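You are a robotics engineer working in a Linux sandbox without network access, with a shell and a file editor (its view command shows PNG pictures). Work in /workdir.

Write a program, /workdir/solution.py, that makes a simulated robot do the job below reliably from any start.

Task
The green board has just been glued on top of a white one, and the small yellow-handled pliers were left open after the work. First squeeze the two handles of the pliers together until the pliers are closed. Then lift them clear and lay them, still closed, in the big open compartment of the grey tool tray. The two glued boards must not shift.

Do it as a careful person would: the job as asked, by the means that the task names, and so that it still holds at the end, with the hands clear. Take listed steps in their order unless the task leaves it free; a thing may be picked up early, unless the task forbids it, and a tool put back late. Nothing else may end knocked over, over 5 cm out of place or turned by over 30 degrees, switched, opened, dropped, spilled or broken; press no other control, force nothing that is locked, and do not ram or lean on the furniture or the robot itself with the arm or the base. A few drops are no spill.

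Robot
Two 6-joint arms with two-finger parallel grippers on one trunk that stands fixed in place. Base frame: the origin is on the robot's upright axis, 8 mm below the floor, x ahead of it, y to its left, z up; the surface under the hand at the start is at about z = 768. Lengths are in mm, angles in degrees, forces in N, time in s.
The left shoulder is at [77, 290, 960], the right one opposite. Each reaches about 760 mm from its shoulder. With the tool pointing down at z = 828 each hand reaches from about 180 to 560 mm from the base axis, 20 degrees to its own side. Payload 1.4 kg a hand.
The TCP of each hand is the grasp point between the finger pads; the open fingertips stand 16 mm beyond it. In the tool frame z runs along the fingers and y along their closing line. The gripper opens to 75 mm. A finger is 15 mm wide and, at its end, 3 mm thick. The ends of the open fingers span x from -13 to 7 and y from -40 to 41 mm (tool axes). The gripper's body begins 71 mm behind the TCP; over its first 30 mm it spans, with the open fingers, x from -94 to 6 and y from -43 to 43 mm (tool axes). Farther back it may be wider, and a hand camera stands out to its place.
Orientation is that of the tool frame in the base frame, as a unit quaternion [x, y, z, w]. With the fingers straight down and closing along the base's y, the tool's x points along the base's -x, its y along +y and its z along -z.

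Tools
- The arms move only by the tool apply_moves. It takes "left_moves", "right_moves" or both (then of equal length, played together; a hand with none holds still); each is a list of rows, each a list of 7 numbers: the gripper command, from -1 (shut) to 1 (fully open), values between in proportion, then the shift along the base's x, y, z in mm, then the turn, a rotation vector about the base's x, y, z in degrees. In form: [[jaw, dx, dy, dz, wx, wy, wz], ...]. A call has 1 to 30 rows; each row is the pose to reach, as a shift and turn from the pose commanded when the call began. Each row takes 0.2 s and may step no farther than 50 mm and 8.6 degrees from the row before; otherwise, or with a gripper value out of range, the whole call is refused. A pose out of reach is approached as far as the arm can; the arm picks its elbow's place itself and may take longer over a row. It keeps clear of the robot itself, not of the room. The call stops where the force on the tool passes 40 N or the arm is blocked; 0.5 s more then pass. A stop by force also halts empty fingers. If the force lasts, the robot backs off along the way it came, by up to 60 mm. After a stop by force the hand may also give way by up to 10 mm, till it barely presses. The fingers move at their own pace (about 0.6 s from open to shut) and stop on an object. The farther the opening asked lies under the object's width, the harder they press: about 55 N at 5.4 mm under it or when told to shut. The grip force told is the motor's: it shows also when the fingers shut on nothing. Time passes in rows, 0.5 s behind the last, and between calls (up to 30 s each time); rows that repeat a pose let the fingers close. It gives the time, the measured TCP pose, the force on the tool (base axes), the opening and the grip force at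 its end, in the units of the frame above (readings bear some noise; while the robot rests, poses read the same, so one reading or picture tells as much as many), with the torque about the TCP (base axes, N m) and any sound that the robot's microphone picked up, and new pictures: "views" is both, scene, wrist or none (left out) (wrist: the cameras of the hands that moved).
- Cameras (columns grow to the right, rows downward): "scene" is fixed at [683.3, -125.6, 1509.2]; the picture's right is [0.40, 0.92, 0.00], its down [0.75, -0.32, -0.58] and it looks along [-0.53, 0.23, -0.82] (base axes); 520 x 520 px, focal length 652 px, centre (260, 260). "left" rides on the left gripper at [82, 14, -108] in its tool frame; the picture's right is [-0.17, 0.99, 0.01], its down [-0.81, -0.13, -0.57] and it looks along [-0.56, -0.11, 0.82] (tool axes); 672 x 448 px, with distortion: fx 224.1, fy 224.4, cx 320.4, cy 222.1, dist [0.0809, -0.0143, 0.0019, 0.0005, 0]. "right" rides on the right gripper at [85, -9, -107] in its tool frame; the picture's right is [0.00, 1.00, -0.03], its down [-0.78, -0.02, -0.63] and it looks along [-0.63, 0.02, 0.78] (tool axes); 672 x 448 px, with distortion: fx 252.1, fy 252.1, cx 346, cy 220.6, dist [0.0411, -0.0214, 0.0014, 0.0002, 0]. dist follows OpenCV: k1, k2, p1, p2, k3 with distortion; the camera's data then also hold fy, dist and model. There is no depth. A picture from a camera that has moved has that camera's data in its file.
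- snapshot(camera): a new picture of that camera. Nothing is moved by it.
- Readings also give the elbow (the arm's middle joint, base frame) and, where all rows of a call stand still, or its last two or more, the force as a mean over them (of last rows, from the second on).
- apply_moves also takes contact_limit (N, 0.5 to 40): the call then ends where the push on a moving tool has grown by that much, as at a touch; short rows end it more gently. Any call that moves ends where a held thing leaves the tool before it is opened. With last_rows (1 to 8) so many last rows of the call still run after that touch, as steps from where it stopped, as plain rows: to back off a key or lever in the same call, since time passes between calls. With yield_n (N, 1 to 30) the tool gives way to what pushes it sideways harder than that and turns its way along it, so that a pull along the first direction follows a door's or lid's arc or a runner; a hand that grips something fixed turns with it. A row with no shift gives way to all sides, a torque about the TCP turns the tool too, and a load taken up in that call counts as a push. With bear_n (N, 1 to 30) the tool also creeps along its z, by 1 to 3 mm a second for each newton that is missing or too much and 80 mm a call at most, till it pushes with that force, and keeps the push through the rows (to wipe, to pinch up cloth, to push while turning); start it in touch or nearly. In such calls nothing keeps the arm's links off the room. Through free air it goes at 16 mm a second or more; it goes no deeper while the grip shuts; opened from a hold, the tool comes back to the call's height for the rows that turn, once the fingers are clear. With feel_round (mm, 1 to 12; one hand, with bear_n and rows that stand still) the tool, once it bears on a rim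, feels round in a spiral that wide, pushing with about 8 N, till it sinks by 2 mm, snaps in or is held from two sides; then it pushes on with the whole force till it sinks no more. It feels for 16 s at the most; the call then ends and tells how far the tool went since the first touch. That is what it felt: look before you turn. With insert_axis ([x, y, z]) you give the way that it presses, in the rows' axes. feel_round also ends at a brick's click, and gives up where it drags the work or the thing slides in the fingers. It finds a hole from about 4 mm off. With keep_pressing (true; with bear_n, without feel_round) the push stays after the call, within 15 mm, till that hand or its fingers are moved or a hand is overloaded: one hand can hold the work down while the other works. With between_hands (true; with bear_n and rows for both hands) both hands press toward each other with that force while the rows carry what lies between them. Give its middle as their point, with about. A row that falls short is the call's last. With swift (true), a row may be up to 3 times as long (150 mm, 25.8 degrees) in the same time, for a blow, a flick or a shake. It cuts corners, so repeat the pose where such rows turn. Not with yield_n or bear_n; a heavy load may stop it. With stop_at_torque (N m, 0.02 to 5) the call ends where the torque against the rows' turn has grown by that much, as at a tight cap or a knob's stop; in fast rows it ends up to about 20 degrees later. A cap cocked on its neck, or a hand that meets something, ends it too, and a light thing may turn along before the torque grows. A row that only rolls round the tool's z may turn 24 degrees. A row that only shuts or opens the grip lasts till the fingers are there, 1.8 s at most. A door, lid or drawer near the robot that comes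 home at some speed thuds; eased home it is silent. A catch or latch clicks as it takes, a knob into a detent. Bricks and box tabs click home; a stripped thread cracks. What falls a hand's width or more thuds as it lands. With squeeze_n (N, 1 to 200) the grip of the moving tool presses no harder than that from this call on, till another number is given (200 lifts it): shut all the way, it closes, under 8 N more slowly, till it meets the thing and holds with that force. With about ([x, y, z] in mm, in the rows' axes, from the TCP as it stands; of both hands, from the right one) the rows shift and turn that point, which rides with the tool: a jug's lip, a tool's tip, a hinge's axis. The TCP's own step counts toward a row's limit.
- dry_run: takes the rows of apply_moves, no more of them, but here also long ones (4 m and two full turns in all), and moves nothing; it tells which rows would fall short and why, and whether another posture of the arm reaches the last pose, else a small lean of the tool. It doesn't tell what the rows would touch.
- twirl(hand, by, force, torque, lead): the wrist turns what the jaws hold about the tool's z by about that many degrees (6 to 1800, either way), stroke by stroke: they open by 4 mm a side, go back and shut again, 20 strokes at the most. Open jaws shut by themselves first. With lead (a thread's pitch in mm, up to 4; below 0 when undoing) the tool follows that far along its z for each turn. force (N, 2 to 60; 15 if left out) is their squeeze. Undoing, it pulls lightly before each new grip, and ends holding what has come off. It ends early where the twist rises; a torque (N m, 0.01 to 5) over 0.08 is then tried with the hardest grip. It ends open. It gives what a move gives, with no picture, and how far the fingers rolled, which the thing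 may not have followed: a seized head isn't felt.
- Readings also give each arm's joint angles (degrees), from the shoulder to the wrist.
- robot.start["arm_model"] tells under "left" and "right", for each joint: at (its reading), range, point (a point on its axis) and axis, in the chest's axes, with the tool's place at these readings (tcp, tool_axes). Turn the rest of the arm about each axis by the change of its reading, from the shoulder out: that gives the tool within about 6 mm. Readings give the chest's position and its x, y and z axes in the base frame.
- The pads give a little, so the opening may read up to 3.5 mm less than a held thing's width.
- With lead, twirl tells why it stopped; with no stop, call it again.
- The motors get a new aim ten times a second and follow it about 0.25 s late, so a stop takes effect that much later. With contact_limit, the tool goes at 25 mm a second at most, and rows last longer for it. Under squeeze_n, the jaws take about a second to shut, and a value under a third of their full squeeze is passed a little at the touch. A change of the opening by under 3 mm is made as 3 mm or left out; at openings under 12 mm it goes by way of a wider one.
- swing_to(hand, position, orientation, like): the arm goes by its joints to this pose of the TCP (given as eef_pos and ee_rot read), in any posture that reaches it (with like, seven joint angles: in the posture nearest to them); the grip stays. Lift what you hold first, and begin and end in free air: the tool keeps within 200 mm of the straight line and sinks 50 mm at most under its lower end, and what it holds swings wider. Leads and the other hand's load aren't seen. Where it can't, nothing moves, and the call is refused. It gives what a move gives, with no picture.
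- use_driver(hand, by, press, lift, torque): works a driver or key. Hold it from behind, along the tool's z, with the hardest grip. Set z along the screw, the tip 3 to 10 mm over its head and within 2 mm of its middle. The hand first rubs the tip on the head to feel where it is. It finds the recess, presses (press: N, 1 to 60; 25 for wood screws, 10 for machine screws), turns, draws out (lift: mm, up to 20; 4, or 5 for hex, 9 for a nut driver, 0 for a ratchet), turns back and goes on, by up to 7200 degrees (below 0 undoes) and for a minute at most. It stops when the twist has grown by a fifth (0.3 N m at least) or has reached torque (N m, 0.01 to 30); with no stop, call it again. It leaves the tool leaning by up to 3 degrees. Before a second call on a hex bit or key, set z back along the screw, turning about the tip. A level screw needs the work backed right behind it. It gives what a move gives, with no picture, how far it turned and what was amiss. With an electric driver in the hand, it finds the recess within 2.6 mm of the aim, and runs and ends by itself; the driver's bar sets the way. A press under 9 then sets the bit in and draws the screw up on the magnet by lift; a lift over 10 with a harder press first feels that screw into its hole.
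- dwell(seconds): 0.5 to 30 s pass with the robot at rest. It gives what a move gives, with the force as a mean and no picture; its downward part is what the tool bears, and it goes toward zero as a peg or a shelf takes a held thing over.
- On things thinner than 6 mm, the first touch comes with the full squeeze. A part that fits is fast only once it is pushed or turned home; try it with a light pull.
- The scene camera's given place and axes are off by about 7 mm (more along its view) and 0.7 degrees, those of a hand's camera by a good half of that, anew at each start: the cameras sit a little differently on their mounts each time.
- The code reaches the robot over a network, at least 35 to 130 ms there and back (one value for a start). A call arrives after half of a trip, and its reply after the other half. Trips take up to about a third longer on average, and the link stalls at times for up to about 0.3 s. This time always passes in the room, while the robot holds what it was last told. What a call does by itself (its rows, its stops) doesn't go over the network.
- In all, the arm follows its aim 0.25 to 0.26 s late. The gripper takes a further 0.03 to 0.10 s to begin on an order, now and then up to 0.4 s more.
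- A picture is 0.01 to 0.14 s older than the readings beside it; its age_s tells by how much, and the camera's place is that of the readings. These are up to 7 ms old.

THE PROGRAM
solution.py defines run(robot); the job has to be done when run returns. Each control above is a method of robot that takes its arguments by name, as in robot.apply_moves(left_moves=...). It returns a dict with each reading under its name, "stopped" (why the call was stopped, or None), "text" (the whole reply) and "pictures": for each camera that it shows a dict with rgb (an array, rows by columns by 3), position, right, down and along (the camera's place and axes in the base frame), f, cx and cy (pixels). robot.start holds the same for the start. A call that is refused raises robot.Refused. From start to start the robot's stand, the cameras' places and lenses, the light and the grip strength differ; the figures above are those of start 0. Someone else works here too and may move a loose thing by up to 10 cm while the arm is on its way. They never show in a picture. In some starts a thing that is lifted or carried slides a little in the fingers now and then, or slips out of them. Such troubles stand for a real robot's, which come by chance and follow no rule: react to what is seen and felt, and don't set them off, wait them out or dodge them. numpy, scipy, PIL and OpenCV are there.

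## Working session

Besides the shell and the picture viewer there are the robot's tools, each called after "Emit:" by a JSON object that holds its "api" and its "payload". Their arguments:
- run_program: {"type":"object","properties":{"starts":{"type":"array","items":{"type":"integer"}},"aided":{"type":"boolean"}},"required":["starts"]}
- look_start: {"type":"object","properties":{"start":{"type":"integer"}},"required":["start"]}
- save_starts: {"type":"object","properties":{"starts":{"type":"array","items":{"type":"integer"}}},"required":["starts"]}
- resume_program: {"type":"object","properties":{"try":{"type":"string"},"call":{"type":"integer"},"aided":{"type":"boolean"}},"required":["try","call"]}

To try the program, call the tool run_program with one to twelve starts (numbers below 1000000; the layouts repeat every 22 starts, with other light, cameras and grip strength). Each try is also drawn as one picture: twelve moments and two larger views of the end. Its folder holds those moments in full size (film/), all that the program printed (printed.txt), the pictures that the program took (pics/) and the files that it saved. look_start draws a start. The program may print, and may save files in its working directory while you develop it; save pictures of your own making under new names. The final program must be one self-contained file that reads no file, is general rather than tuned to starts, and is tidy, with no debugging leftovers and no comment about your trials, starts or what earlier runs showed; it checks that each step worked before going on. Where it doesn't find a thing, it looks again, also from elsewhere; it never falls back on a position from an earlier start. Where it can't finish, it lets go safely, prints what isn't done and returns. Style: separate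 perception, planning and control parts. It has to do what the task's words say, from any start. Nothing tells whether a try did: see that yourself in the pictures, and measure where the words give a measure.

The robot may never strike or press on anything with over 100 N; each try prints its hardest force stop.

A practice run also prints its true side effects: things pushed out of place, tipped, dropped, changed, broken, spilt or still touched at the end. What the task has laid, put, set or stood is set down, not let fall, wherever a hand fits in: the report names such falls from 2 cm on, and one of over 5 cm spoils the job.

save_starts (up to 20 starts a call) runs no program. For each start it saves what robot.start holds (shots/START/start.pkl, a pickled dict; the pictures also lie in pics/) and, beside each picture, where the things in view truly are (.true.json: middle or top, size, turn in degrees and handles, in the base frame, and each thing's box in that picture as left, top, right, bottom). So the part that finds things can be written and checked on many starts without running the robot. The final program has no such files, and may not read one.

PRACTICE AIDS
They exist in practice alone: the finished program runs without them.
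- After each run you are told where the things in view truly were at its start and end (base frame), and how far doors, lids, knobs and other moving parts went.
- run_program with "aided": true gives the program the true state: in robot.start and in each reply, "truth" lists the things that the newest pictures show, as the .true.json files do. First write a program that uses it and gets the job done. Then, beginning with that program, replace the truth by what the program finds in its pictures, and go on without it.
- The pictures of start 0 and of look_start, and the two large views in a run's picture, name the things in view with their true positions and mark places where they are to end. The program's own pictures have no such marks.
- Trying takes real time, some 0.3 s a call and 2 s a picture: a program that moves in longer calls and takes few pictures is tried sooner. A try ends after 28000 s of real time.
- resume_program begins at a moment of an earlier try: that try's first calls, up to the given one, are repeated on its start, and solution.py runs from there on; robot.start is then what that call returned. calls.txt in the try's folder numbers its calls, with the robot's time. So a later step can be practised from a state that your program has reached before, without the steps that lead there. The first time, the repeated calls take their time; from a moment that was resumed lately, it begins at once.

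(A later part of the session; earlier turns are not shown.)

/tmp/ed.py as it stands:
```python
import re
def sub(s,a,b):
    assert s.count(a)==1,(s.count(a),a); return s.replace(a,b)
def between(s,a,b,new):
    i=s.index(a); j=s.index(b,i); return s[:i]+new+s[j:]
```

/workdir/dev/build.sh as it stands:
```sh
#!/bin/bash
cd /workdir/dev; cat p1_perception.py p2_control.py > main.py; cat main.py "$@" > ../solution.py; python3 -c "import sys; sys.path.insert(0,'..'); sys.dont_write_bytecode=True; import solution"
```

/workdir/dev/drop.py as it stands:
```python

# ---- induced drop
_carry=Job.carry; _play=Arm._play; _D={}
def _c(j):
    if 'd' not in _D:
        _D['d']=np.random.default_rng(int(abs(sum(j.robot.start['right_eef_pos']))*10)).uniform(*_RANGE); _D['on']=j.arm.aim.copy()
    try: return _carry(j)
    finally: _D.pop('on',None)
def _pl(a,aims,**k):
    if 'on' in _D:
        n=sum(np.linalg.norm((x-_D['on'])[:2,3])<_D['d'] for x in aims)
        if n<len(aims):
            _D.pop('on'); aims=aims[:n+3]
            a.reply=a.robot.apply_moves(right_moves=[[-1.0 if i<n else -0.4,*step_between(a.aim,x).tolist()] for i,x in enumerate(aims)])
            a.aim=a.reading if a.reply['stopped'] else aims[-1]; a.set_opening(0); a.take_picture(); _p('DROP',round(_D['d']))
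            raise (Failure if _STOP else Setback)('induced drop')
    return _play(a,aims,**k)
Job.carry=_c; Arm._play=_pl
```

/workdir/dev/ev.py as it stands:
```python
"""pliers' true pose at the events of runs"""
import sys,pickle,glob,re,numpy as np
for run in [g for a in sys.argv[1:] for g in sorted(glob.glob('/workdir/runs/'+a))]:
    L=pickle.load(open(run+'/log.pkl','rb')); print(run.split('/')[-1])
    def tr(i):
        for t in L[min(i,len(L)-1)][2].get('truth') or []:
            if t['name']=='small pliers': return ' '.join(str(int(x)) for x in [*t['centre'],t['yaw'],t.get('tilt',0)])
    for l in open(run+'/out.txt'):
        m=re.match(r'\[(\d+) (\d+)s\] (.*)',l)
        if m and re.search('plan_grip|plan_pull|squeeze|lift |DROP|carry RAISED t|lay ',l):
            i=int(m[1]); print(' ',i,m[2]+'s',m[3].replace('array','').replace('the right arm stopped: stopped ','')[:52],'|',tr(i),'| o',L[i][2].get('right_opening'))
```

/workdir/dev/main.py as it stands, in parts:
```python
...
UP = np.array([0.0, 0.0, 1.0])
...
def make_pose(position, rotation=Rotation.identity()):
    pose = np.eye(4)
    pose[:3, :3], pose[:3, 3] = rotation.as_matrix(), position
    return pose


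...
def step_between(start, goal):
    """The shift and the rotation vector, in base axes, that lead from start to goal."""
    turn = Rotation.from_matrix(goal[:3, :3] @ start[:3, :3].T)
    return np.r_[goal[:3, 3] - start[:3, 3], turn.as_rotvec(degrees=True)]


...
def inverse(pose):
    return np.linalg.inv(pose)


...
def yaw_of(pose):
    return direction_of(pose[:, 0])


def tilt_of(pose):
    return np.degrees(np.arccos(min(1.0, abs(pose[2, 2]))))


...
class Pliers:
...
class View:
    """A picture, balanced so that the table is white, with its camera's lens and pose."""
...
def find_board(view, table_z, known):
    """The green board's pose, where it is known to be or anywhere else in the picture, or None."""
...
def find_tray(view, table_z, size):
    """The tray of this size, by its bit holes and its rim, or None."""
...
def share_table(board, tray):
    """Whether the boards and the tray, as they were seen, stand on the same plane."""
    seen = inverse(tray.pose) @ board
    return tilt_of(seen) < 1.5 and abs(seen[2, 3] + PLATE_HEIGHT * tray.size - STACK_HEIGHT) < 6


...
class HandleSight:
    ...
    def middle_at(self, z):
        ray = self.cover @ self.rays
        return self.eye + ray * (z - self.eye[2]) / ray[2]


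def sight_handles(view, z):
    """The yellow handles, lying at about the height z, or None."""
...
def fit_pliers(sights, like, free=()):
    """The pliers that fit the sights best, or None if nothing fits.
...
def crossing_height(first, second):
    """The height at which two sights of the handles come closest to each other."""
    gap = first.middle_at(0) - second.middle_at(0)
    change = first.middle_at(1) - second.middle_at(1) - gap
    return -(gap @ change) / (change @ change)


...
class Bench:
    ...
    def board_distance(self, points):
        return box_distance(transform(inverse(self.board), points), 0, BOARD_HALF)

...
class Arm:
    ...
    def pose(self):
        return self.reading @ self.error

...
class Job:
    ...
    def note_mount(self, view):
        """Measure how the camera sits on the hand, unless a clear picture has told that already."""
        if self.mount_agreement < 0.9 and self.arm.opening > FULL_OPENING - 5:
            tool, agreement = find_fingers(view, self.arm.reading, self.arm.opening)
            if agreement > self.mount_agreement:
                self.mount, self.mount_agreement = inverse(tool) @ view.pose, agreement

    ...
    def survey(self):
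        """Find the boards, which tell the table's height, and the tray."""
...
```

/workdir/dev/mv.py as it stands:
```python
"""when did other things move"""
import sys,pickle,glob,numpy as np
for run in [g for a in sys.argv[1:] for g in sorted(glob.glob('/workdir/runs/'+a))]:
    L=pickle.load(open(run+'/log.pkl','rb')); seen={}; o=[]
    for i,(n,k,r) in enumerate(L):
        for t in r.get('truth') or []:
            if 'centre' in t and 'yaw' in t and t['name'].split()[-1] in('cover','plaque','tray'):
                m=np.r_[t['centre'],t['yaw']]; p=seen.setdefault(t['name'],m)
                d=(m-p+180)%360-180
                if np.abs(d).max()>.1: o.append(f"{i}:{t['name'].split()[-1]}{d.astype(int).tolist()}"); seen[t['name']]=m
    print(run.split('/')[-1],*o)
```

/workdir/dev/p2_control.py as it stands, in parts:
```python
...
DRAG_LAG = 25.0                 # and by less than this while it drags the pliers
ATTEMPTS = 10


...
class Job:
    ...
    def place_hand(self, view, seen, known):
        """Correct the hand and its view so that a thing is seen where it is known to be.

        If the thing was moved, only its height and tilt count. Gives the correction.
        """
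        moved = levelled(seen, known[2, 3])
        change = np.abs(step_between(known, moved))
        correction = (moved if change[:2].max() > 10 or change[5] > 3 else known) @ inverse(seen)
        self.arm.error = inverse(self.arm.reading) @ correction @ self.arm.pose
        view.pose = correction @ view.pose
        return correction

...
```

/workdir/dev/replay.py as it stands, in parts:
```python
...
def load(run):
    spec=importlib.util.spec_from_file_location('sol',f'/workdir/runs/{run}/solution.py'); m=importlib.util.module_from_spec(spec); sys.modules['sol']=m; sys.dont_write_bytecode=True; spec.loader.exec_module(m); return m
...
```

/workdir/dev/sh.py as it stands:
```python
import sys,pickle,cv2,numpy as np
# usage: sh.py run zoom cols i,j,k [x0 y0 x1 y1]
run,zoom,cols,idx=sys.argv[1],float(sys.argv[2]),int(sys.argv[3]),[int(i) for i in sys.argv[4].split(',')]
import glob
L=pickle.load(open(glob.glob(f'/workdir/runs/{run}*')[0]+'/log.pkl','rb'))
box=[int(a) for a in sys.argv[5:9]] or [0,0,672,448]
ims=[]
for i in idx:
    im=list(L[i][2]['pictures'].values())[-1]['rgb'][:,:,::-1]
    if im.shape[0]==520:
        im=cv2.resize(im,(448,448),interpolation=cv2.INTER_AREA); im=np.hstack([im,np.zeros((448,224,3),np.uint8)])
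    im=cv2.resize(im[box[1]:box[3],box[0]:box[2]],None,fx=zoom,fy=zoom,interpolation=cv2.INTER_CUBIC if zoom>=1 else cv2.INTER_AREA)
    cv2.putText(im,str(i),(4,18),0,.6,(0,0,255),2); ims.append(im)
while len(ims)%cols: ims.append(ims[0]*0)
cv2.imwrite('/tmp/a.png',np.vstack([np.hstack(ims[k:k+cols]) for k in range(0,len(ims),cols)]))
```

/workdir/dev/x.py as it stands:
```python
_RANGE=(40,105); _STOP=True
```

```bash
cd /workdir/dev && python3 ev.py '035*' | grep -E 'start|DROP|lift'; python3 mv.py '035*'; python3 -c "
from PIL import Image, ImageDraw
import glob
W,H=448,299
im=Image.new('RGB',(W*4,H*2))
for i,r in enumerate(sorted(glob.glob('/workdir/runs/035*'))):
    f=sorted(glob.glob(r+'/pics/*right.png'))[-1]
    a=Image.open(f).crop((130,60,578,359)); ImageDraw.Draw(a).text((4,4),r[-11:],fill='red'); im.paste(a,(W*(i%4),H*(i//4)))
im.save('/tmp/a.png')"
```

```text
035_start49
  30 49s lift ok | 350 -151 832 -169 1 | o 10.6
  34 56s DROP 68 | 333 -88 784 -121 26 | o 0.0
035_start52
  28 46s lift ok | 371 -156 841 -171 1 | o 11.8
  32 54s DROP 68 | 359 -103 798 -141 0 | o 0.0
035_start53
  30 47s lift ok | 342 -144 832 -173 1 | o 12.5
  34 54s DROP 58 | 332 -92 789 -136 1 | o 0.0
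035_start54
  28 45s lift ok | 329 -196 833 -177 1 | o 11.2
  32 52s DROP 72 | 328 -127 789 -149 1 | o 0.0
035_start55
  29 47s lift ok | 409 -150 821 -179 1 | o 11.3
  33 55s DROP 68 | 414 -95 781 -150 1 | o 0.0
035_start56
  48 74s lift ok | 371 -202 820 -175 3 | o 10.5
  52 82s DROP 46 | 326 -136 772 -117 23 | o 0.0
035_start57
  28 44s lift ok | 387 -172 831 -170 1 | o 12.2
  32 52s DROP 53 | 400 -113 784 -56 89 | o 0.0
035_start58
  32 49s lift ok | 408 -77 823 -167 2 | o 11.2
  36 56s DROP 83 | 381 -10 783 -133 1 | o 0.0
035_start49 32:cover[0, -1, 0, 0] 32:tray[-1, 2, 0, 0]
035_start52
035_start53
035_start54 30:tray[0, 1, 0, 0]
035_start55
035_start56
035_start57
035_start58 30:cover[0, 1, 0, 0] 31:cover[0, -1, 0, 0]
```

View /tmp/a.png

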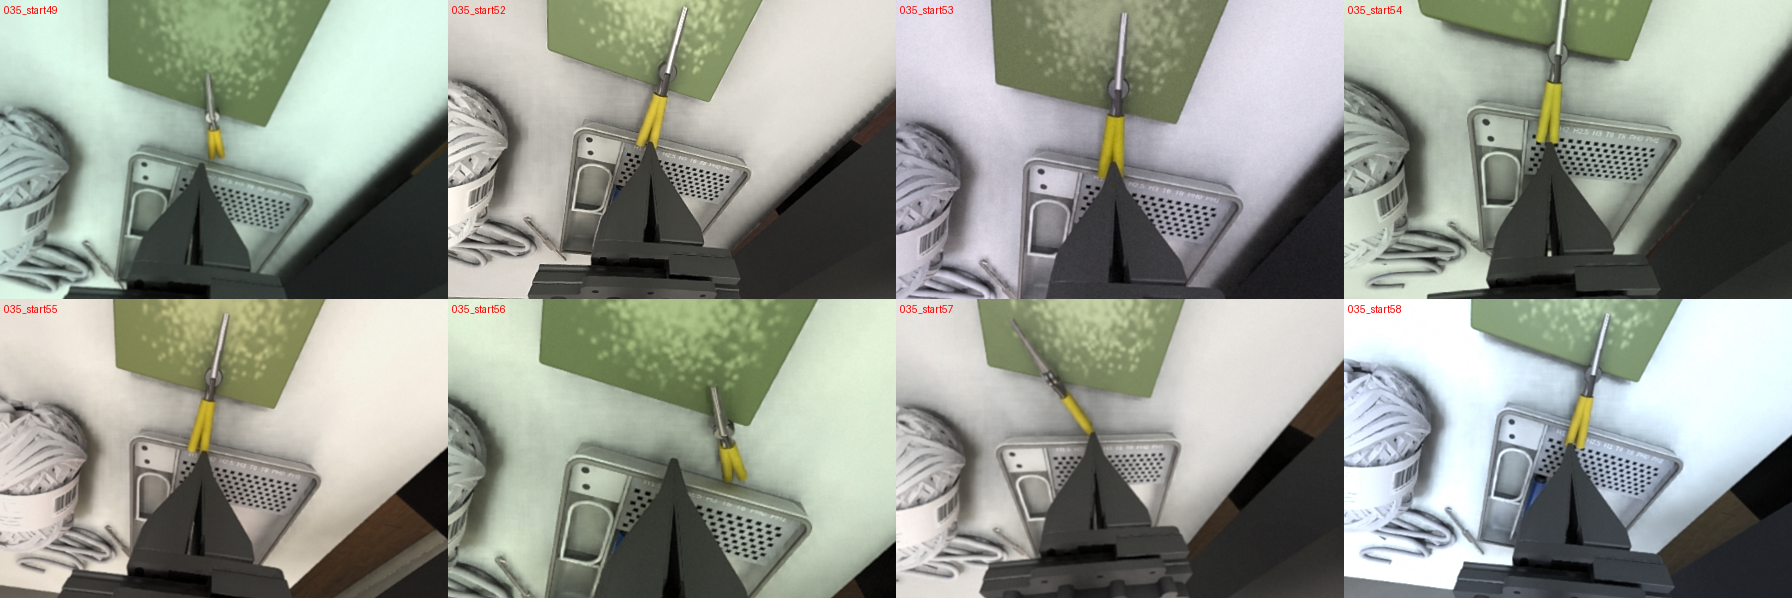

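```bash
cd /workdir/dev && cat > /tmp/t1.py <<'E'
import sys,json,pickle; sys.path.insert(0,'/workdir/dev')
from main import *
from PIL import Image
np.set_printoptions(precision=1,suppress=True)
R='/workdir/runs/032_start106/pics/'
def V(n):
    d=json.load(open(R+'%03d_right.json'%n)); d['rgb']=np.array(Image.open(R+'%03d_right.png'%n).convert('RGB')); return View(d,6.0)
for n in (69,77,79,82,85,91,93,96,98):
    v=V(n); b=find_board(v,757,None); t=find_tray(v,757,1.04)
    s=sight_handles(v,785)
    p=fit_pliers([s],Pliers(make_pose([0,0,785]),1,12.5),['spread','size'])
    print(n,None if b is None else (b[:3,3],round(tilt_of(b),1)), t and (t.pose[:3,3],round(tilt_of(t.pose),1)), b is not None and t and (share_table(b,t),(inverse(t.pose)@b)[:3,3],round(tilt_of(inverse(t.pose)@b),1)), p and (p.pose[:3,3],round(p.size,2)))
E
ls ../runs/032_start106/pics | head -8; python3 /tmp/t1.py
```

```text
000_left.json
000_left.png
000_right.json
000_right.png
000_scene.json
000_scene.png
002_scene.json
002_scene.png
69 None (array([317.2,  38. , 786.1]), np.float64(1.8)) False None
77 (array([ 331.3, -166.4,  783.6]), np.float64(2.1)) (array([323.8,  41.7, 786.4]), np.float64(1.9)) (np.True_, array([  45.7, -203.2,    4. ]), np.float64(0.3)) (array([ 316. , -131.1,  785. ]), np.float64(0.99))
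79 None (array([313.6,  44. , 785.3]), np.float64(2.2)) False (array([ 306.5, -131.5,  785. ]), np.float64(0.96))
82 (array([ 332.2, -165.7,  783.7]), np.float64(1.5)) (array([324.6,  41.7, 786.4]), np.float64(1.8)) (np.True_, array([  45.4, -202.5,    3.6]), np.float64(0.5)) (array([ 317.3, -129.8,  785. ]), np.float64(0.98))
85 (array([ 323.8, -165.5,  782.9]), np.float64(2.4)) (array([314.9,  42.6, 785.1]), np.float64(2.1)) (np.False_, array([  45.7, -203.1,    5.4]), np.float64(1.5)) (array([ 307.6, -132.4,  785. ]), np.float64(0.97))
91 (array([ 331.5, -163.5,  783.3]), np.float64(1.7)) (array([322.9,  44.4, 786. ]), np.float64(1.9)) (np.True_, array([  45.4, -203. ,    3.9]), np.float64(0.2)) (array([ 316.2, -128.4,  785. ]), np.float64(0.97))
93 None (array([313.9,  44.2, 785.1]), np.float64(2.1)) False (array([ 306.1, -131.1,  785. ]), np.float64(0.97))
96 (array([ 331.8, -165.6,  783.6]), np.float64(1.6)) (array([324.3,  41.8, 786.4]), np.float64(1.8)) (np.True_, array([  45.3, -202.6,    3.6]), np.float64(0.6)) (array([ 317.2, -130.2,  785. ]), np.float64(0.98))
98 (array([ 323.4, -165.3,  783.2]), np.float64(2.5)) (array([314.5,  42.7, 785.2]), np.float64(2.1)) (np.False_, array([  45.9, -203. ,    5.4]), np.float64(1.7)) (array([ 307.2, -132.4,  785. ]), np.float64(0.98))
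```

```bash
cd /workdir/dev && cat > /tmp/t2.py <<'E'
import sys,json,pickle; sys.path.insert(0,'/workdir/dev')
import main
from main import *
from PIL import Image
np.set_printoptions(precision=1,suppress=True)
R='/workdir/runs/032_start106/pics/'
def V(n,c='right',d0=6.0):
    d=json.load(open(R+'%03d_%s.json'%(n,c))); d['rgb']=np.array(Image.open(R+'%03d_%s.png'%(n,c)).convert('RGB')); return View(d,d0)
L=pickle.load(open('/workdir/runs/033_start106/log.pkl','rb'))
class Rb: start=L[0][2]
j=Job(Rb); v0=View(Rb.start['pictures']['right'],6.0); nominal=inverse(j.arm.reading)@v0.pose; j.note_mount(v0)
j.scene_view=lambda:V(2,'scene',0.7); j.survey()
def look(n):
    d=json.load(open(R+'%03d_right.json'%n)); d['rgb']=np.array(Image.open(R+'%03d_right.png'%n).convert('RGB'))
    r=View(d,6).pose@inverse(nominal)
    j.arm.reply={'right_eef_pos':r[:3,3],'right_ee_rot':Rotation.from_matrix(r[:3,:3]).as_quat(),'right_opening':10}
    j.arm.take_picture=lambda:d
    v,ok=j.look(); print(n,ok,'err',step_between(j.arm.reading,j.arm.pose),'bd %.0f'%j.bench.board_distance(j.arm.pose[:3,3]),j.bench.board[:3,3],round(yaw_of(j.bench.board),1),j.bench.tray.pose[:3,3],round(yaw_of(j.bench.tray.pose),1),round(j.bench.tray.size,3)); return v
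for n in (7,9,18,69): look(n)
ls=least_squares; C=[]
def ls2(*a,**k):
    r=ls(*a,**k); C.append(r.cost); return r
for a,b in ((77,79),(82,85),(91,93),(96,98)):
    ss=[sight_handles(look(n),j.bench.table_z+29) for n in (a,b)]
    like=Pliers(make_pose(UP*crossing_height(*ss)),1,12.5)
    main.least_squares=ls2; C.clear()
    p=fit_pliers(ss,like,["spread","size","height","slope"]); main.least_squares=ls
    z=like.pose[2,3]
    print('  ',round(z-j.bench.table_z,1),ss[0].middle_at(z),ss[1].middle_at(z),round(2*min(C)/sum(np.sum(s.cover**2) for s in ss),3),p and (p.pose[:3,3],p.slope))
E
python3 /tmp/t2.py
```

```text
7 True err [  0.4   2.  -17.7  -1.6   0.3  -0. ] bd -11 [ 328.6 -162.1  761.1] 168.7 [319.2  42.4 757.2] -11.4 1.046
9 True err [  4.7   6.1 -18.9  -2.4   0.    0.1] bd -24 [ 328.6 -162.1  761.1] 168.7 [319.   41.2 757.1] -11.4 1.04
18 True err [  1.8   6.7 -17.6  -2.   -0.    0.3] bd -47 [ 328.6 -162.1  761.1] 168.7 [319.1  41.6 757.2] -11.4 1.044
69 True err [  2.1   6.5 -18.6  -1.8   0.1   0.3] bd -50 [ 328.6 -162.1  761.1] 168.7 [319.1  42.2 757.2] -11.3 1.046
77 True err [ -1.3   9.3 -18.8  -2.3   0.2  -0.4] bd -49 [ 328.6 -162.1  761.1] 168.7 [322.9  45.4 757. ] -11.1 1.037
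79 True err [ -1.8   9.8 -20.   -2.5  -0.1  -0.4] bd 21 [ 328.6 -162.1  761.1] 168.7 [312.  48. 757.] -10.8 1.037
   20.1 [ 351.3 -115.   757.3] [ 340.4 -116.3  757.3] 0.266 None
82 True err [ -1.7   7.6 -18.5  -1.6   0.7  -0.3] bd -28 [ 328.6 -162.1  761.1] 168.7 [323.1  47.5 757.3] -11.0 1.048
85 True err [  6.4   9.  -17.4  -2.4  -0.1  -0.6] bd 5 [ 328.6 -162.1  761.1] 168.7 [323.1  47.5 757.3] -11.0 1.048
   27.8 [ 348.  -118.9  764.9] [ 347.8 -119.   764.9] 0.074 (array([ 312.2, -129. ,  766.9]), np.float64(-1.8193109773971436))
91 True err [ -1.2   5.6 -18.3  -2.    0.5  -0.6] bd -41 [ 328.6 -162.1  761.1] 168.7 [322.9  46.5 757.1] -11.0 1.043
93 True err [ -1.6   6.5 -19.   -2.4   0.2  -0.6] bd 26 [ 328.6 -162.1  761.1] 168.7 [312.9  46.  757.1] -11.2 1.043
   25.8 [ 348.1 -117.7  763. ] [ 337.7 -119.7  763. ] 0.288 None
96 True err [ -1.1   7.6 -18.4  -1.7   0.8  -0.3] bd -32 [ 328.6 -162.1  761.1] 168.7 [323.2  47.6 757.3] -11.0 1.049
98 True err [  7.1   8.9 -17.5  -2.3   0.   -0.5] bd 5 [ 328.6 -162.1  761.1] 168.7 [323.2  47.6 757.3] -11.0 1.049
   28.1 [ 348.  -118.9  765.2] [ 347.8 -119.   765.2] 0.072 (array([ 312.5, -129.2,  767.1]), np.float64(-2.144049003811624))
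```

```bash
cd /workdir/dev && python3 - <<'E'
import sys; sys.path.insert(0,'/tmp')
from ed import *
s=open('p2_control.py').read()
s=sub(s,'''        correction = (moved if change[:2].max() > 10 or change[5] > 3 else known) @ inverse(seen)
''','''        was_moved = change[:2].max() > ARM_PLAY or change[5] > 3
        correction = (moved if was_moved else known) @ inverse(seen)
''')
s=sub(s,'''ATTEMPTS = 10
''','''ARM_PLAY = 16.0                 # the readings' error changes by less than this between two looks
ATTEMPTS = 10
''')
open('p2_control.py','w').write(s)
E
echo "_RANGE=(35,150); _STOP=False; ATTEMPTS=10" > x.py; ./build.sh p3_debug.py drop.py x.py; python3 /tmp/t2.py | grep '^   '
```

```text
   29.9 [ 346.3 -119.2  767. ] [ 344.8 -119.4  767. ] 0.077 (array([ 310.8, -129.7,  769.1]), np.float64(-3.1058240184343893))
   27.8 [ 348.  -118.9  764.9] [ 347.8 -119.   764.9] 0.074 (array([ 312.2, -129. ,  766.8]), np.float64(-1.7398546645760533))
   28.6 [ 347.  -119.   765.7] [ 346.9 -119.   765.7] 0.078 (array([ 312.3, -129.2,  767.5]), np.float64(-1.826909525086428))
   28.1 [ 347.9 -118.9  765.2] [ 347.8 -119.   765.2] 0.072 (array([ 312.5, -129.2,  767. ]), np.float64(-2.0439076185997473))
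```

Emit:
{"api": "run_program", "payload": {"starts": [59,60,61,62,63,64,65,66], "aided": true}}

```text
start 59: the program ran to its end; ended at 136 s after 85 calls; force stops 0; side effects: none; picture: runs/036_start59/film.png
truly, at the start (base frame, mm): small pliers middle [336.0, -124.0, 786.0], turned 178.0 degrees; pliers handle middle [330.0, -113.0, 786.0], turned to -0.0 degrees (shut -16.0, open 3.0); grey tool tray top [280.0, 107.0, 760.0], turned 180.0 degrees; green printed cover middle [336.0, -124.0, 775.0], turned 178.0 degrees; white printed plaque middle [336.0, -124.0, 763.0], turned 178.0 degrees; grey tool tray middle [301.0, 76.0, 769.0], turned 180.0 degrees; blue screwdriver middle [329.0, 103.0, 768.0], turned 178.0 degrees; white yarn skein middle [475.0, 37.0, 796.0], turned -13.0 degrees; crochet hook middle [409.0, 189.0, 760.0], turned 178.0 degrees; yarn end middle [514.0, -24.0, 763.0]; white yarn length middle [497.0, 207.0, 764.0]; tweezer leg middle [545.0, 96.0, 762.0], turned to -0.0 degrees (shut 0.0, open 6.0); black tweezers middle [547.0, 101.0, 764.0], turned 177.0 degrees; white printed bracket middle [589.0, -295.0, 780.0], turned 178.0 degrees; hex driver middle [570.0, 178.0, 763.0], turned 178.0 degrees
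truly, at the end (base frame, mm): small pliers middle [266.0, 103.0, 765.0], turned -175.0 degrees; pliers handle middle [265.0, 111.0, 766.0], turned to -16.0 degrees (shut -16.0, open 3.0); grey tool tray top [280.0, 106.0, 760.0], turned 180.0 degrees; green printed cover middle [336.0, -124.0, 775.0], turned 178.0 degrees; white printed plaque middle [336.0, -124.0, 763.0], turned 178.0 degrees; blue screwdriver middle [328.0, 103.0, 768.0], turned 177.0 degrees; grey tool tray middle [301.0, 75.0, 769.0], turned 180.0 degrees; crochet hook middle [409.0, 189.0, 760.0], turned 178.0 degrees; white yarn skein middle [475.0, 37.0, 796.0], turned -13.0 degrees; white yarn length middle [497.0, 207.0, 764.0]; tweezer leg middle [545.0, 96.0, 762.0], turned to -0.0 degrees (shut 0.0, open 6.0); yarn end middle [514.0, -24.0, 763.0]; hex driver middle [570.0, 178.0, 763.0], turned 178.0 degrees
truly, parts that move: pliers handle turns from -16 (shut) to 3 (open) degrees: -0 at the start, -16 to -0 on the way, -16 at the end; tweezer leg turns from 0 (shut) to 6 (open) degrees: -0 at the start, -0 to -0 on the way, -0 at the end
Trying again: induced drop.
Done: the pliers lie closed in the tray's big compartment.

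start 60: the program ran to its end; ended at 142 s after 86 calls; force stops 0; side effects: none; picture: runs/036_start60/film.png
truly, at the start (base frame, mm): small pliers middle [441.0, -99.0, 786.0], turned -176.0 degrees; pliers handle middle [434.0, -89.0, 787.0], turned to 0.0 degrees (shut -16.0, open 3.0); grey tool tray top [353.0, 126.0, 761.0], turned -176.0 degrees; green printed cover middle [441.0, -99.0, 776.0], turned -176.0 degrees; white printed plaque middle [441.0, -99.0, 764.0], turned -176.0 degrees; grey tool tray middle [377.0, 96.0, 771.0], turned -176.0 degrees; blue screwdriver middle [410.0, 127.0, 769.0], turned -176.0 degrees; crochet hook middle [479.0, 219.0, 761.0], turned -176.0 degrees; white yarn skein middle [561.0, 76.0, 797.0], turned -7.0 degrees; white yarn length middle [560.0, 248.0, 765.0]; white printed bracket middle [711.0, -241.0, 779.0], turned -176.0 degrees; tweezer leg middle [639.0, 130.0, 762.0], turned to -0.0 degrees (shut 0.0, open 6.0)
truly, at the end (base frame, mm): small pliers middle [351.0, 125.0, 766.0], turned -111.0 degrees; pliers handle middle [344.0, 128.0, 766.0], turned to -16.0 degrees (shut -16.0, open 3.0); grey tool tray top [353.0, 126.0, 761.0], turned -176.0 degrees; green printed cover middle [441.0, -99.0, 776.0], turned -176.0 degrees; white printed plaque middle [441.0, -99.0, 764.0], turned -176.0 degrees; grey tool tray middle [377.0, 95.0, 771.0], turned -176.0 degrees; blue screwdriver middle [410.0, 127.0, 769.0], turned -176.0 degrees; crochet hook middle [479.0, 219.0, 761.0], turned -176.0 degrees; white yarn skein middle [561.0, 76.0, 797.0], turned -7.0 degrees; white yarn length middle [560.0, 248.0, 765.0]; tweezer leg middle [639.0, 130.0, 762.0], turned to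 -0.0 degrees (shut 0.0, open 6.0); black tweezers middle [642.0, 135.0, 764.0], turned 173.0 degrees; hex driver middle [640.0, 227.0, 764.0], turned -176.0 degrees
truly, parts that move: pliers handle turns from -16 (shut) to 3 (open) degrees: 0 at the start, -16 to 0 on the way, -16 at the end; tweezer leg turns from 0 (shut) to 6 (open) degrees: -0 at the start, -0 to -0 on the way, -0 at the end
Trying again: induced drop.
Done: the pliers lie closed in the tray's big compartment.

start 61: the program ran to its end; ended at 169 s after 104 calls; force stops 0; side effects: pliers tipped; picture: runs/036_start61/film.png
truly, at the start (base frame, mm): small pliers middle [380.0, -118.0, 788.0], turned -178.0 degrees; pliers handle middle [373.0, -108.0, 788.0], turned to -0.1 degrees (shut -16.0, open 3.0); grey tool tray top [301.0, 111.0, 762.0], turned -178.0 degrees; green printed cover middle [380.0, -118.0, 778.0], turned -178.0 degrees; white printed plaque middle [380.0, -118.0, 766.0], turned -178.0 degrees; grey tool tray middle [324.0, 79.0, 773.0], turned -178.0 degrees; blue screwdriver middle [358.0, 110.0, 771.0], turned -178.0 degrees; white yarn skein middle [507.0, 52.0, 799.0], turned -9.0 degrees; crochet hook middle [430.0, 199.0, 763.0], turned -178.0 degrees; white yarn length middle [510.0, 217.0, 767.0]; tweezer leg middle [573.0, 116.0, 764.0], turned to -0.0 degrees (shut 0.0, open 6.0); hex driver middle [592.0, 200.0, 765.0], turned -178.0 degrees; white printed bracket middle [644.0, -270.0, 781.0], turned -178.0 degrees
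truly, at the end (base frame, mm): small pliers middle [289.0, 108.0, 768.0], turned -72.0 degrees; pliers handle middle [297.0, 111.0, 768.0], turned to -16.0 degrees (shut -16.0, open 3.0); grey tool tray top [301.0, 111.0, 762.0], turned -178.0 degrees; green printed cover middle [380.0, -118.0, 778.0], turned -178.0 degrees; white printed plaque middle [380.0, -118.0, 766.0], turned -178.0 degrees; blue screwdriver middle [358.0, 110.0, 771.0], turned -178.0 degrees; grey tool tray middle [324.0, 79.0, 773.0], turned -178.0 degrees; crochet hook middle [430.0, 199.0, 763.0], turned -178.0 degrees; white yarn skein middle [507.0, 52.0, 799.0], turned -9.0 degrees; white yarn length middle [510.0, 217.0, 767.0]; tweezer leg middle [573.0, 116.0, 764.0], turned to -0.0 degrees (shut 0.0, open 6.0); hex driver middle [592.0, 200.0, 765.0], turned -178.0 degrees
truly, parts that move: pliers handle turns from -16 (shut) to 3 (open) degrees: -0.1 at the start, -16 to -0.1 on the way, -16 at the end; tweezer leg turns from 0 (shut) to 6 (open) degrees: -0 at the start, -0 to -0 on the way, -0 at the end
Trying again: induced drop.
Done: the pliers lie closed in the tray's big compartment.

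start 62: the program ran to its end; ended at 227 s after 149 calls; force stops 0; side effects: pliers tipped; picture: runs/036_start62/film.png
truly, at the start (base frame, mm): small pliers middle [331.0, -172.0, 785.0], turned 173.0 degrees; pliers handle middle [326.0, -161.0, 786.0], turned to -0.0 degrees (shut -16.0, open 3.0); grey tool tray top [287.0, 66.0, 760.0], turned 173.0 degrees; green printed cover middle [331.0, -172.0, 775.0], turned 173.0 degrees; white printed plaque middle [331.0, -172.0, 763.0], turned 173.0 degrees; grey tool tray middle [305.0, 31.0, 770.0], turned 173.0 degrees; blue screwdriver middle [343.0, 57.0, 768.0], turned 173.0 degrees; white yarn skein middle [482.0, -23.0, 796.0], turned -18.0 degrees; crochet hook middle [428.0, 134.0, 760.0], turned 173.0 degrees; white printed bracket middle [570.0, -362.0, 778.0], turned 173.0 degrees; white yarn length middle [521.0, 142.0, 764.0]; tweezer leg middle [557.0, 30.0, 762.0], turned to -0.0 degrees (shut 0.0, open 6.0); hex driver middle [588.0, 111.0, 763.0], turned 173.0 degrees
truly, at the end (base frame, mm): small pliers middle [279.0, 61.0, 765.0], turned 97.0 degrees; pliers handle middle [271.0, 60.0, 765.0], turned to -16.0 degrees (shut -16.0, open 3.0); grey tool tray top [287.0, 67.0, 760.0], turned 173.0 degrees; green printed cover middle [331.0, -172.0, 775.0], turned 173.0 degrees; white printed plaque middle [331.0, -172.0, 763.0], turned 173.0 degrees; grey tool tray middle [305.0, 32.0, 770.0], turned 173.0 degrees; blue screwdriver middle [343.0, 57.0, 768.0], turned 173.0 degrees; crochet hook middle [428.0, 134.0, 760.0], turned 173.0 degrees; white yarn skein middle [482.0, -23.0, 796.0], turned -18.0 degrees; white yarn length middle [521.0, 142.0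, 764.0]; tweezer leg middle [557.0, 30.0, 762.0], turned to -0.0 degrees (shut 0.0, open 6.0); hex driver middle [588.0, 111.0, 763.0], turned 173.0 degrees
truly, parts that move: pliers handle turns from -16 (shut) to 3 (open) degrees: -0 at the start, -16 to -0 on the way, -16 at the end; tweezer leg turns from 0 (shut) to 6 (open) degrees: -0 at the start, -0 to -0 on the way, -0 at the end
Trying again: induced drop.
Done: the pliers lie closed in the tray's big compartment.

start 63: the program ran to its end; ended at 137 s after 85 calls; force stops 0; side effects: none; picture: runs/036_start63/film.png
truly, at the start (base frame, mm): small pliers middle [436.0, -101.0, 789.0], turned -176.0 degrees; pliers handle middle [429.0, -90.0, 789.0], turned to -0.0 degrees (shut -16.0, open 3.0); grey tool tray top [348.0, 124.0, 763.0], turned -176.0 degrees; green printed cover middle [436.0, -101.0, 778.0], turned -176.0 degrees; white printed plaque middle [436.0, -101.0, 766.0], turned -176.0 degrees; grey tool tray middle [372.0, 94.0, 773.0], turned -176.0 degrees; blue screwdriver middle [404.0, 126.0, 771.0], turned -176.0 degrees; crochet hook middle [473.0, 218.0, 763.0], turned -176.0 degrees; white yarn skein middle [556.0, 75.0, 799.0], turned -7.0 degrees; yarn end middle [601.0, 19.0, 766.0]; white printed bracket middle [706.0, -242.0, 783.0], turned -176.0 degrees; white yarn length middle [554.0, 252.0, 767.0]; tweezer leg middle [619.0, 141.0, 764.0], turned to -0.0 degrees (shut 0.0, open 6.0); black tweezers middle [620.0, 147.0, 766.0], turned -176.0 degrees
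truly, at the end (base frame, mm): small pliers middle [344.0, 121.0, 768.0], turned -101.0 degrees; pliers handle middle [335.0, 122.0, 769.0], turned to -16.0 degrees (shut -16.0, open 3.0); grey tool tray top [348.0, 124.0, 763.0], turned -176.0 degrees; green printed cover middle [436.0, -101.0, 778.0], turned -176.0 degrees; white printed plaque middle [436.0, -101.0, 766.0], turned -176.0 degrees; grey tool tray middle [372.0, 94.0, 773.0], turned -176.0 degrees; blue screwdriver middle [404.0, 126.0, 771.0], turned -176.0 degrees; crochet hook middle [473.0, 218.0, 763.0], turned -176.0 degrees; white yarn skein middle [556.0, 75.0, 799.0], turned -7.0 degrees; white yarn length middle [554.0, 252.0, 767.0]; yarn end middle [601.0, 19.0, 766.0]; tweezer leg middle [619.0, 141.0, 764.0], turned to -0.0 degrees (shut 0.0, open 6.0); black tweezers middle [620.0, 147.0, 766.0], turned -176.0 degrees
truly, parts that move: pliers handle turns from -16 (shut) to 3 (open) degrees: -0 at the start, -16 to -0 on the way, -16 at the end; tweezer leg turns from 0 (shut) to 6 (open) degrees: -0 at the start, -0 to -0 on the way, -0 at the end
Trying again: induced drop.
Done: the pliers lie closed in the tray's big compartment.

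start 64: the program ran to its end; ended at 202 s after 123 calls; force stops 0; side effects: none; picture: runs/036_start64/film.png
truly, at the start (base frame, mm): small pliers middle [387.0, -117.0, 782.0], turned -178.0 degrees; pliers handle middle [381.0, -107.0, 782.0], turned to 0.0 degrees (shut -16.0, open 3.0); grey tool tray top [309.0, 113.0, 756.0], turned -178.0 degrees; green printed cover middle [387.0, -117.0, 772.0], turned -178.0 degrees; white printed plaque middle [387.0, -117.0, 760.0], turned -178.0 degrees; grey tool tray middle [332.0, 81.0, 767.0], turned -178.0 degrees; blue screwdriver middle [366.0, 111.0, 765.0], turned -178.0 degrees; white yarn skein middle [515.0, 53.0, 792.0], turned -9.0 degrees; crochet hook middle [439.0, 200.0, 756.0], turned -178.0 degrees; white yarn length middle [506.0, 211.0, 761.0]; white printed bracket middle [651.0, -270.0, 775.0], turned -178.0 degrees; hex driver middle [601.0, 201.0, 759.0], turned -178.0 degrees
truly, at the end (base frame, mm): small pliers middle [309.0, 110.0, 762.0], turned -113.0 degrees; pliers handle middle [301.0, 113.0, 762.0], turned to -16.0 degrees (shut -16.0, open 3.0); grey tool tray top [309.0, 113.0, 756.0], turned -178.0 degrees; green printed cover middle [387.0, -117.0, 772.0], turned -178.0 degrees; white printed plaque middle [387.0, -117.0, 760.0], turned -178.0 degrees; grey tool tray middle [332.0, 81.0, 767.0], turned -178.0 degrees; blue screwdriver middle [367.0, 111.0, 765.0], turned -178.0 degrees; crochet hook middle [439.0, 200.0, 756.0], turned -178.0 degrees; white yarn skein middle [515.0, 53.0, 792.0], turned -9.0 degrees; white yarn length middle [506.0, 211.0, 761.0]; hex driver middle [601.0, 201.0, 759.0], turned -178.0 degrees
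truly, parts that move: pliers handle turns from -16 (shut) to 3 (open) degrees: 0 at the start, -16 to 0 on the way, -16 at the end; tweezer leg turns from 0 (shut) to 6 (open) degrees: -0 at the start, -0 to -0 on the way, -0 at the end
Trying again: induced drop.
Trying again: the pliers didn't close.
Done: the pliers lie closed in the tray's big compartment.

start 65: the program ran to its end; ended at 139 s after 84 calls; force stops 0; side effects: none; picture: runs/036_start65/film.png
truly, at the start (base frame, mm): small pliers middle [349.0, -168.0, 784.0], turned 173.0 degrees; pliers handle middle [344.0, -156.0, 785.0], turned to -0.0 degrees (shut -16.0, open 3.0); grey tool tray top [314.0, 62.0, 758.0], turned 175.0 degrees; green printed cover middle [349.0, -168.0, 774.0], turned 173.0 degrees; white printed plaque middle [349.0, -168.0, 762.0], turned 173.0 degrees; grey tool tray middle [332.0, 29.0, 768.0], turned 175.0 degrees; blue screwdriver middle [360.0, 60.0, 767.0], turned 173.0 degrees; crochet hook middle [445.0, 139.0, 759.0], turned 173.0 degrees; white yarn skein middle [500.0, -18.0, 795.0], turned -18.0 degrees; white yarn length middle [524.0, 145.0, 763.0]; tweezer leg middle [574.0, 35.0, 760.0], turned to -0.0 degrees (shut 0.0, open 6.0); white printed bracket middle [588.0, -357.0, 779.0], turned 173.0 degrees; hex driver middle [606.0, 116.0, 761.0], turned 173.0 degrees
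truly, at the end (base frame, mm): small pliers middle [301.0, 63.0, 764.0], turned 179.0 degrees; pliers handle middle [301.0, 72.0, 765.0], turned to -16.0 degrees (shut -16.0, open 3.0); grey tool tray top [314.0, 62.0, 758.0], turned 175.0 degrees; green printed cover middle [349.0, -168.0, 774.0], turned 173.0 degrees; white printed plaque middle [349.0, -168.0, 762.0], turned 173.0 degrees; blue screwdriver middle [360.0, 60.0, 767.0], turned 173.0 degrees; grey tool tray middle [332.0, 29.0, 768.0], turned 175.0 degrees; crochet hook middle [445.0, 139.0, 759.0], turned 173.0 degrees; white yarn skein middle [500.0, -18.0, 795.0], turned -18.0 degrees; white yarn length middle [524.0, 145.0, 763.0]; tweezer leg middle [574.0, 35.0, 760.0], turned to -0.0 degrees (shut 0.0, open 6.0); hex driver middle [606.0, 116.0, 761.0], turned 173.0 degrees
truly, parts that move: pliers handle turns from -16 (shut) to 3 (open) degrees: -0 at the start, -16 to -0 on the way, -16 at the end; tweezer leg turns from 0 (shut) to 6 (open) degrees: -0 at the start, -0 to -0 on the way, -0 at the end
Trying again: induced drop.
Done: the pliers lie closed in the tray's big compartment.

start 66: the program ran to its end; ended at 217 s after 128 calls; force stops 0; side effects: pliers tipped; picture: runs/036_start66/film.png
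truly, at the start (base frame, mm): small pliers middle [409.0, -96.0, 796.0], turned -180.0 degrees; pliers handle middle [403.0, -86.0, 797.0], turned to -0.0 degrees (shut -16.0, open 3.0); grey tool tray top [343.0, 133.0, 771.0], turned -176.0 degrees; green printed cover middle [409.0, -96.0, 786.0], turned -180.0 degrees; white printed plaque middle [409.0, -96.0, 774.0], turned -180.0 degrees; grey tool tray middle [366.0, 103.0, 781.0], turned -176.0 degrees; blue screwdriver middle [392.0, 132.0, 779.0], turned -180.0 degrees; crochet hook middle [468.0, 219.0, 771.0], turned -180.0 degrees; white yarn skein middle [541.0, 71.0, 807.0], turned -11.0 degrees; white yarn length middle [548.0, 243.0, 775.0]; white printed bracket middle [670.0, -256.0, 789.0], turned -180.0 degrees
truly, at the end (base frame, mm): small pliers middle [324.0, 133.0, 776.0], turned 179.0 degrees; pliers handle middle [324.0, 125.0, 776.0], turned to -16.0 degrees (shut -16.0, open 3.0); grey tool tray top [343.0, 133.0, 771.0], turned -176.0 degrees; green printed cover middle [409.0, -96.0, 786.0], turned -180.0 degrees; white printed plaque middle [409.0, -96.0, 774.0], turned -180.0 degrees; blue screwdriver middle [392.0, 132.0, 779.0], turned 180.0 degrees; grey tool tray middle [366.0, 104.0, 781.0], turned -176.0 degrees; crochet hook middle [468.0, 219.0, 771.0], turned -180.0 degrees; white yarn skein middle [541.0, 71.0, 807.0], turned -11.0 degrees; white yarn length middle [548.0, 243.0, 775.0]; tweezer leg middle [622.0, 113.0, 772.0], turned to -0.0 degrees (shut 0.0, open 6.0); black tweezers middle [625.0, 117.0, 774.0], turned 159.0 degrees; hex driver middle [630.0, 216.0, 774.0], turned -180.0 degrees
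truly, parts that move: pliers handle turns from -16 (shut) to 3 (open) degrees: -0 at the start, -16 to -0 on the way, -16 at the end; tweezer leg turns from 0 (shut) to 6 (open) degrees: -0 at the start, -0 to -0 on the way, -0 at the end
Trying again: induced drop.
Trying again: the arm stopped (out of reach).
Trying again: the arm stopped (out of reach).
Done: the pliers lie closed in the tray's big compartment.
```

```bash
cd /workdir/dev && python3 ev.py '036*6[1246]' | cut -c1-110; python3 ev.py '036*59' '036*6[035]' | grep -E 'start|DROP'; python3 mv.py '036*'; grep -h -B3 'REPLY' ../runs/036_start66/out.txt | cut -c1-330 | tail -12
```

```text
036_start61
  8 14s plan_grip (20, 42.2, ([19.3, -0. , -2.8]), -180, 0) | 380 -118 788 -178 0 | o 75.0
  42 63s squeeze ok | 377 -117 788 -170 0 | o 11.3
  44 66s lift ok | 374 -119 831 -170 1 | o 11.3
  48 74s DROP 36 | 335 -99 788 -22 179 | o 0.0
  55 83s plan_grip (20, 35.5, ([19.7, -0. , -2.9]), 180, 0) | 335 -99 788 -22 179 | o 74.5
  75 119s squeeze ok | 335 -99 788 -23 179 | o 11.1
  77 122s lift ok | 333 -101 831 -23 178 | o 11.1
  96 156s lay ok | 289 108 768 -72 179 | o 25.2
  103 166s plan_grip (20, 34.0, ([18.8,  0. , -4.7]), -180, 0) | 289 108 768 -72 179 | o 74.8
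036_start62
  8 14s plan_grip (20, 42.0, ([19.1, -0. , -2.8]), -180, 0) | 331 -172 785 173 0 | o 75.2
  28 44s squeeze ok | 329 -171 785 -180 1 | o 11.2
  30 48s lift ok | 325 -173 829 -180 1 | o 11.2
  34 56s DROP 60 | 325 -112 762 46 179 | o 0.0
  41 68s plan_grip None | 325 -112 762 46 179 | o 75.2
  41 68s plan_pull (50, ([ 4, 12,  0])) | 325 -112 762 46 179 | o 75.2
  89 129s plan_grip (20, 19.3, ([18.2,  0. , -4.5]), 0, 0) | 328 -103 762 48 179 | o 75.2
  118 170s squeeze ok | 328 -103 762 47 179 | o 11.2
  121 175s lift ok | 326 -102 806 47 179 | o 11.2
  141 214s lay ok | 279 61 765 97 179 | o 24.8
  148 224s plan_grip (20, 33.8, ([18.8,  0. , -4.7]), 0, 0) | 279 61 765 97 179 | o 75.2
036_start64
  8 15s plan_grip (20, 42.0, ([19.3,  0. , -2.8]), -180, 0) | 387 -117 782 -178 0 | o 75.0
  27 43s squeeze ok | 385 -116 782 -171 0 | o 10.9
  29 47s lift ok | 382 -118 822 -171 1 | o 10.9
  33 55s DROP 76 | 369 -46 782 -136 2 | o 0.6
  50 75s plan_grip (20, 35.1, ([17.8, -0. , -8. ]), -180, 0) | 368 -47 782 -141 2 | o 75.0
  70 111s squeeze RAISED the pliers didn't close | 366 -48 782 -139 2 | o 35.1
  77 122s plan_grip (27, 35.1, ([24.5,  0. , -8. ]), -180, 0) | 366 -48 782 -139 2 | o 75.0
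  98 157s squeeze ok | 365 -49 782 -138 2 | o 13.0
  101 162s lift ok | 363 -48 823 -138 1 | o 13.0
  115 188s lay ok | 309 110 762 -113 0 | o 27.1
  122 199s plan_grip (27, 34.8, ([25. , -0. , -4.6]), -180, 0) | 309 110 762 -113 0 | o 75.0
036_start66
  8 13s plan_grip (20, 41.8, ([19. ,  0. , -2.7]), 180, 0) | 409 -96 796 -180 0 | o 74.9
  27 43s squeeze ok | 407 -95 797 -172 3 | o 10.9
  29 47s lift ok | 404 -96 837 -172 3 | o 10.9
  34 59s DROP 134 | 392 39 793 -46 174 | o 0.0
  41 70s plan_grip (20, 19.0, ([19.5, -0. , -6.5]), 180, 3) | 392 39 793 -46 174 | o 74.9
  49 88s squeeze RAISED the arm stopped (out of reach) | 392 39 793 -46 174 | o 19.1
  56 98s plan_grip (27, 20.1, ([25.3,  0. , -4.7]), 180, 0) | 392 39 793 -46 174 | o 74.6
  72 126s squeeze RAISED the arm stopped (out of reach) | 392 39 793 -46 174 | o 20.1
  79 135s plan_grip (27, 20.0, ([25.3, -0. , -4.7]), 180, 0) | 392 39 793 -46 174 | o 74.9
  101 168s squeeze ok | 392 39 793 -46 175 | o 12.2
  103 172s lift ok | 387 33 834 -46 175 | o 12.2
  120 203s lay ok | 324 133 776 179 179 | o 26.4
  127 214s plan_grip (27, 34.7, ([24.4,  0. , -4.5]), 180, 0) | 324 133 776 179 179 | o 74.9
036_start59
  34 54s DROP 105 | 324 -17 784 -164 7 | o 0.0
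036_start60
  34 60s DROP 142 | 409 30 784 -128 6 | o 0.0
036_start63
  33 54s DROP 107 | 405 -2 789 -139 9 | o 0.0
036_start65
  32 57s DROP 141 | 329 -27 780 -144 6 | o 0.0
036_start59 62:tray[0, -1, 0, 0]
036_start60 60:tray[0, -1, 0, 0]
036_start61
036_start62 32:tray[0, 1, 0, 0]
036_start63
036_start64
036_start65
036_start66 32:tray[0, 1, 0, 0]
[46 81s] fit_pliers 1 [389.6  24.4 788.7] yaw 79.4 slope -6.4 size 0.947 spread 4.7 
[48 85s] look True err [-0.9 -3.5 -9.8 -1.5 -0.1 -0.2] tips above table 29.6 tilt 5.5 lag -4.3 tcp [390.1  38.8 807.4]
[48 85s] fit_pliers 1 [389.6  23.9 788.7] yaw 79.6 slope -6.4 size 0.956 spread 4.6 
[49 88s] REPLY None ['right hand out of reach, approached as far as the arm can: row 2 (row 2: joint 4 at its end (1 is at the shoulder); short by 8.0 mm and 0.0 degrees)']
--
[69 120s] lower 17.3 False lag 4.9 f [7.9, 8.3, 3.3]
[71 122s] look True err [-1.1 -3.3 -9.6 -1.7  0.1 -0.2] tips above table 17.7 tilt 0.9 lag 1.6 tcp [393.5  50.9 795.1]
[71 122s] fit_pliers 1 [390.6  27.  783.9] yaw 80.1 slope 0.0 size 0.876 spread 5.1 
[72 126s] REPLY None ['right hand out of reach, approached as far as the arm can: row 7 (row 7: joint 4 at its end (1 is at the shoulder); short by 8.0 mm and 0.0 degrees)']
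```

```bash
cd /workdir/dev && python3 - <<'E'
import pickle,numpy as np
np.set_printoptions(precision=1,suppress=True,linewidth=200)
L=pickle.load(open('../runs/036_start66/log.pkl','rb'))
print(L[0][2]['arm_model']['right']['range'])
for i in (47,48,49,50,71,72,73):
    n,k,r=L[i]; print(i,len(k['right_moves']),np.array(k['right_moves'][-1]),r['right_eef_pos'],r['right_joint angles'],r['time_s'])
E
sed -n '/^\[41 /,/^\[49 /p;/^\[5[4-9] /p;/^\[6[0-9] /p' ../runs/036_start66/out.txt | cut -c1-150; grep -l "out of reach" ../runs/0*/out.txt
```

```text
[[-148.0, 173.0], [-88.0, 118.0], [0.0, 0.0], [2.0, 175.0], [-88.0, 88.0], [2.0, 178.0], [-118.0, 118.0]]
47 3 [ -0.5  -1.5  -2.9 -10.4  -1.    0.8   0.4] [392.0, 42.9, 818.6] [49.4, 76.1, 0.0, 20.3, 86.4, 92.3, -29.9] 84.0
48 1 [-0.5  0.   0.   0.   0.   0.   0. ] [391.0, 42.3, 817.2] [49.4, 76.1, 0.0, 20.6, 86.5, 92.4, -29.9] 84.8
49 5 [-0.5  0.   0.  37.4 -0.   0.   0. ] [394.2, 45.7, 824.7] [49.4, 76.1, 0.0, 18.7, 87.0, 92.4, -30.0] 87.7
50 5 [-0.5 -0.7 -0.7 57.5  4.3 -4.2 -0. ] [389.8, 39.6, 877.1] [49.4, 60.9, 0.0, 36.2, 80.7, 92.6, -30.0] 89.3
71 1 [-0.5  0.   0.   0.   0.   0.   0. ] [394.6, 54.2, 804.7] [48.8, 71.1, 0.0, 32.5, 75.8, 88.6, -30.9] 121.5
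72 7 [-0.5  0.   0.  49.3  0.   0.   0. ] [397.3, 56.2, 845.6] [48.7, 75.0, 0.0, 15.2, 88.0, 88.6, -30.9] 125.5
73 4 [-0.5 -0.7 -0.7 36.5  4.3 -4.1 -0. ] [391.9, 50.1, 878.3] [48.8, 57.6, 0.0, 41.6, 74.8, 88.7, -30.9] 126.9
[41 70s] look True err [  0.1  -3.5 -10.2  -2.   -0.   -0.5] tips above table 92.8 tilt 0.4 lag -1.8 tcp [374.6  46.6 870.2]
[41 70s] fit_pliers 2 [389.4  24.6 788.7] yaw 78.9 slope -6.4 size 0.941 spread 4.7 
[41 70s] find_pliers ok
[41 70s] plan_grip (20, 19.0, array([19.5, -0. , -6.5]), 180, 3)
[44 76s] look True err [-1.3 -2.2 -9.4 -1.7  0.2 -0.3] tips above table 73.7 tilt 3.4 lag 4.1 tcp [390.2  46.6 851.6]
[44 76s] fit_pliers 1 [389.5  24.5 788.7] yaw 79.0 slope -6.4 size 0.944 spread 4.7 
[46 81s] look True err [-1.4 -2.7 -9.9 -1.5 -0.2 -0.3] tips above table 47.4 tilt 3.5 lag 3.3 tcp [394.3  46.9 825.3]
[46 81s] fit_pliers 1 [389.6  24.4 788.7] yaw 79.4 slope -6.4 size 0.947 spread 4.7 
[48 85s] look True err [-0.9 -3.5 -9.8 -1.5 -0.1 -0.2] tips above table 29.6 tilt 5.5 lag -4.3 tcp [390.1  38.8 807.4]
[48 85s] fit_pliers 1 [389.6  23.9 788.7] yaw 79.6 slope -6.4 size 0.956 spread 4.6 
[49 88s] REPLY None ['right hand out of reach, approached as far as the arm can: row 2 (row 2: joint 4 at its end (1 is at the shoulder); short by 8.0
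[54 94s] look True err [ -1.4  -2.2 -10.4  -1.7   0.4  -0.3] tips above table 87.1 tilt 6.4 lag -4.4 tcp [433.2  25.1 867.6]
[56 98s] look True err [  0.7  -4.  -10.1  -1.9  -0.   -0.4] tips above table 92.7 tilt 1.8 lag -1.9 tcp [351.3  40.1 870.2]
[56 98s] fit_pliers 2 [389.7  24.8 787.9] yaw 79.2 slope -5.6 size 0.939 spread 4.7 
[56 98s] find_pliers ok
[56 98s] plan_grip (27, 20.1, array([25.3,  0. , -4.7]), 180, 0)
[59 103s] look True err [ -1.3  -3.1 -10.3  -2.    0.1  -0.3] tips above table 65.1 tilt 0.7 lag -3.8 tcp [389.   44.7 842.4]
[59 103s] fit_pliers 1 [390.2  27.1 783.9] yaw 79.5 slope 0.0 size 0.882 spread 5.0 
[61 108s] look True err [-0.9 -3.  -9.4 -1.7  0.1 -0.3] tips above table 53.0 tilt 2.0 lag 8.5 tcp [396.6  53.4 830.6]
[61 108s] fit_pliers 1 [390.2  27.4 783.9] yaw 79.4 slope 0.0 size 0.873 spread 5.1 
[63 112s] look True err [-0.7 -3.4 -9.5 -1.8  0.  -0.3] tips above table 36.2 tilt 0.3 lag 7.4 tcp [394.8  52.5 813.4]
[63 112s] fit_pliers 1 [390.1  27.2 783.9] yaw 79.1 slope 0.0 size 0.878 spread 5.1 
[69 120s] lower 17.3 False lag 4.9 f [7.9, 8.3, 3.3]
../runs/021_start27/out.txt
../runs/036_start66/out.txt
```

```bash
cd /workdir/dev && python3 sh.py 036_start66 1 3 39,41,48,54,56,71
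```

```text
(no output)
```

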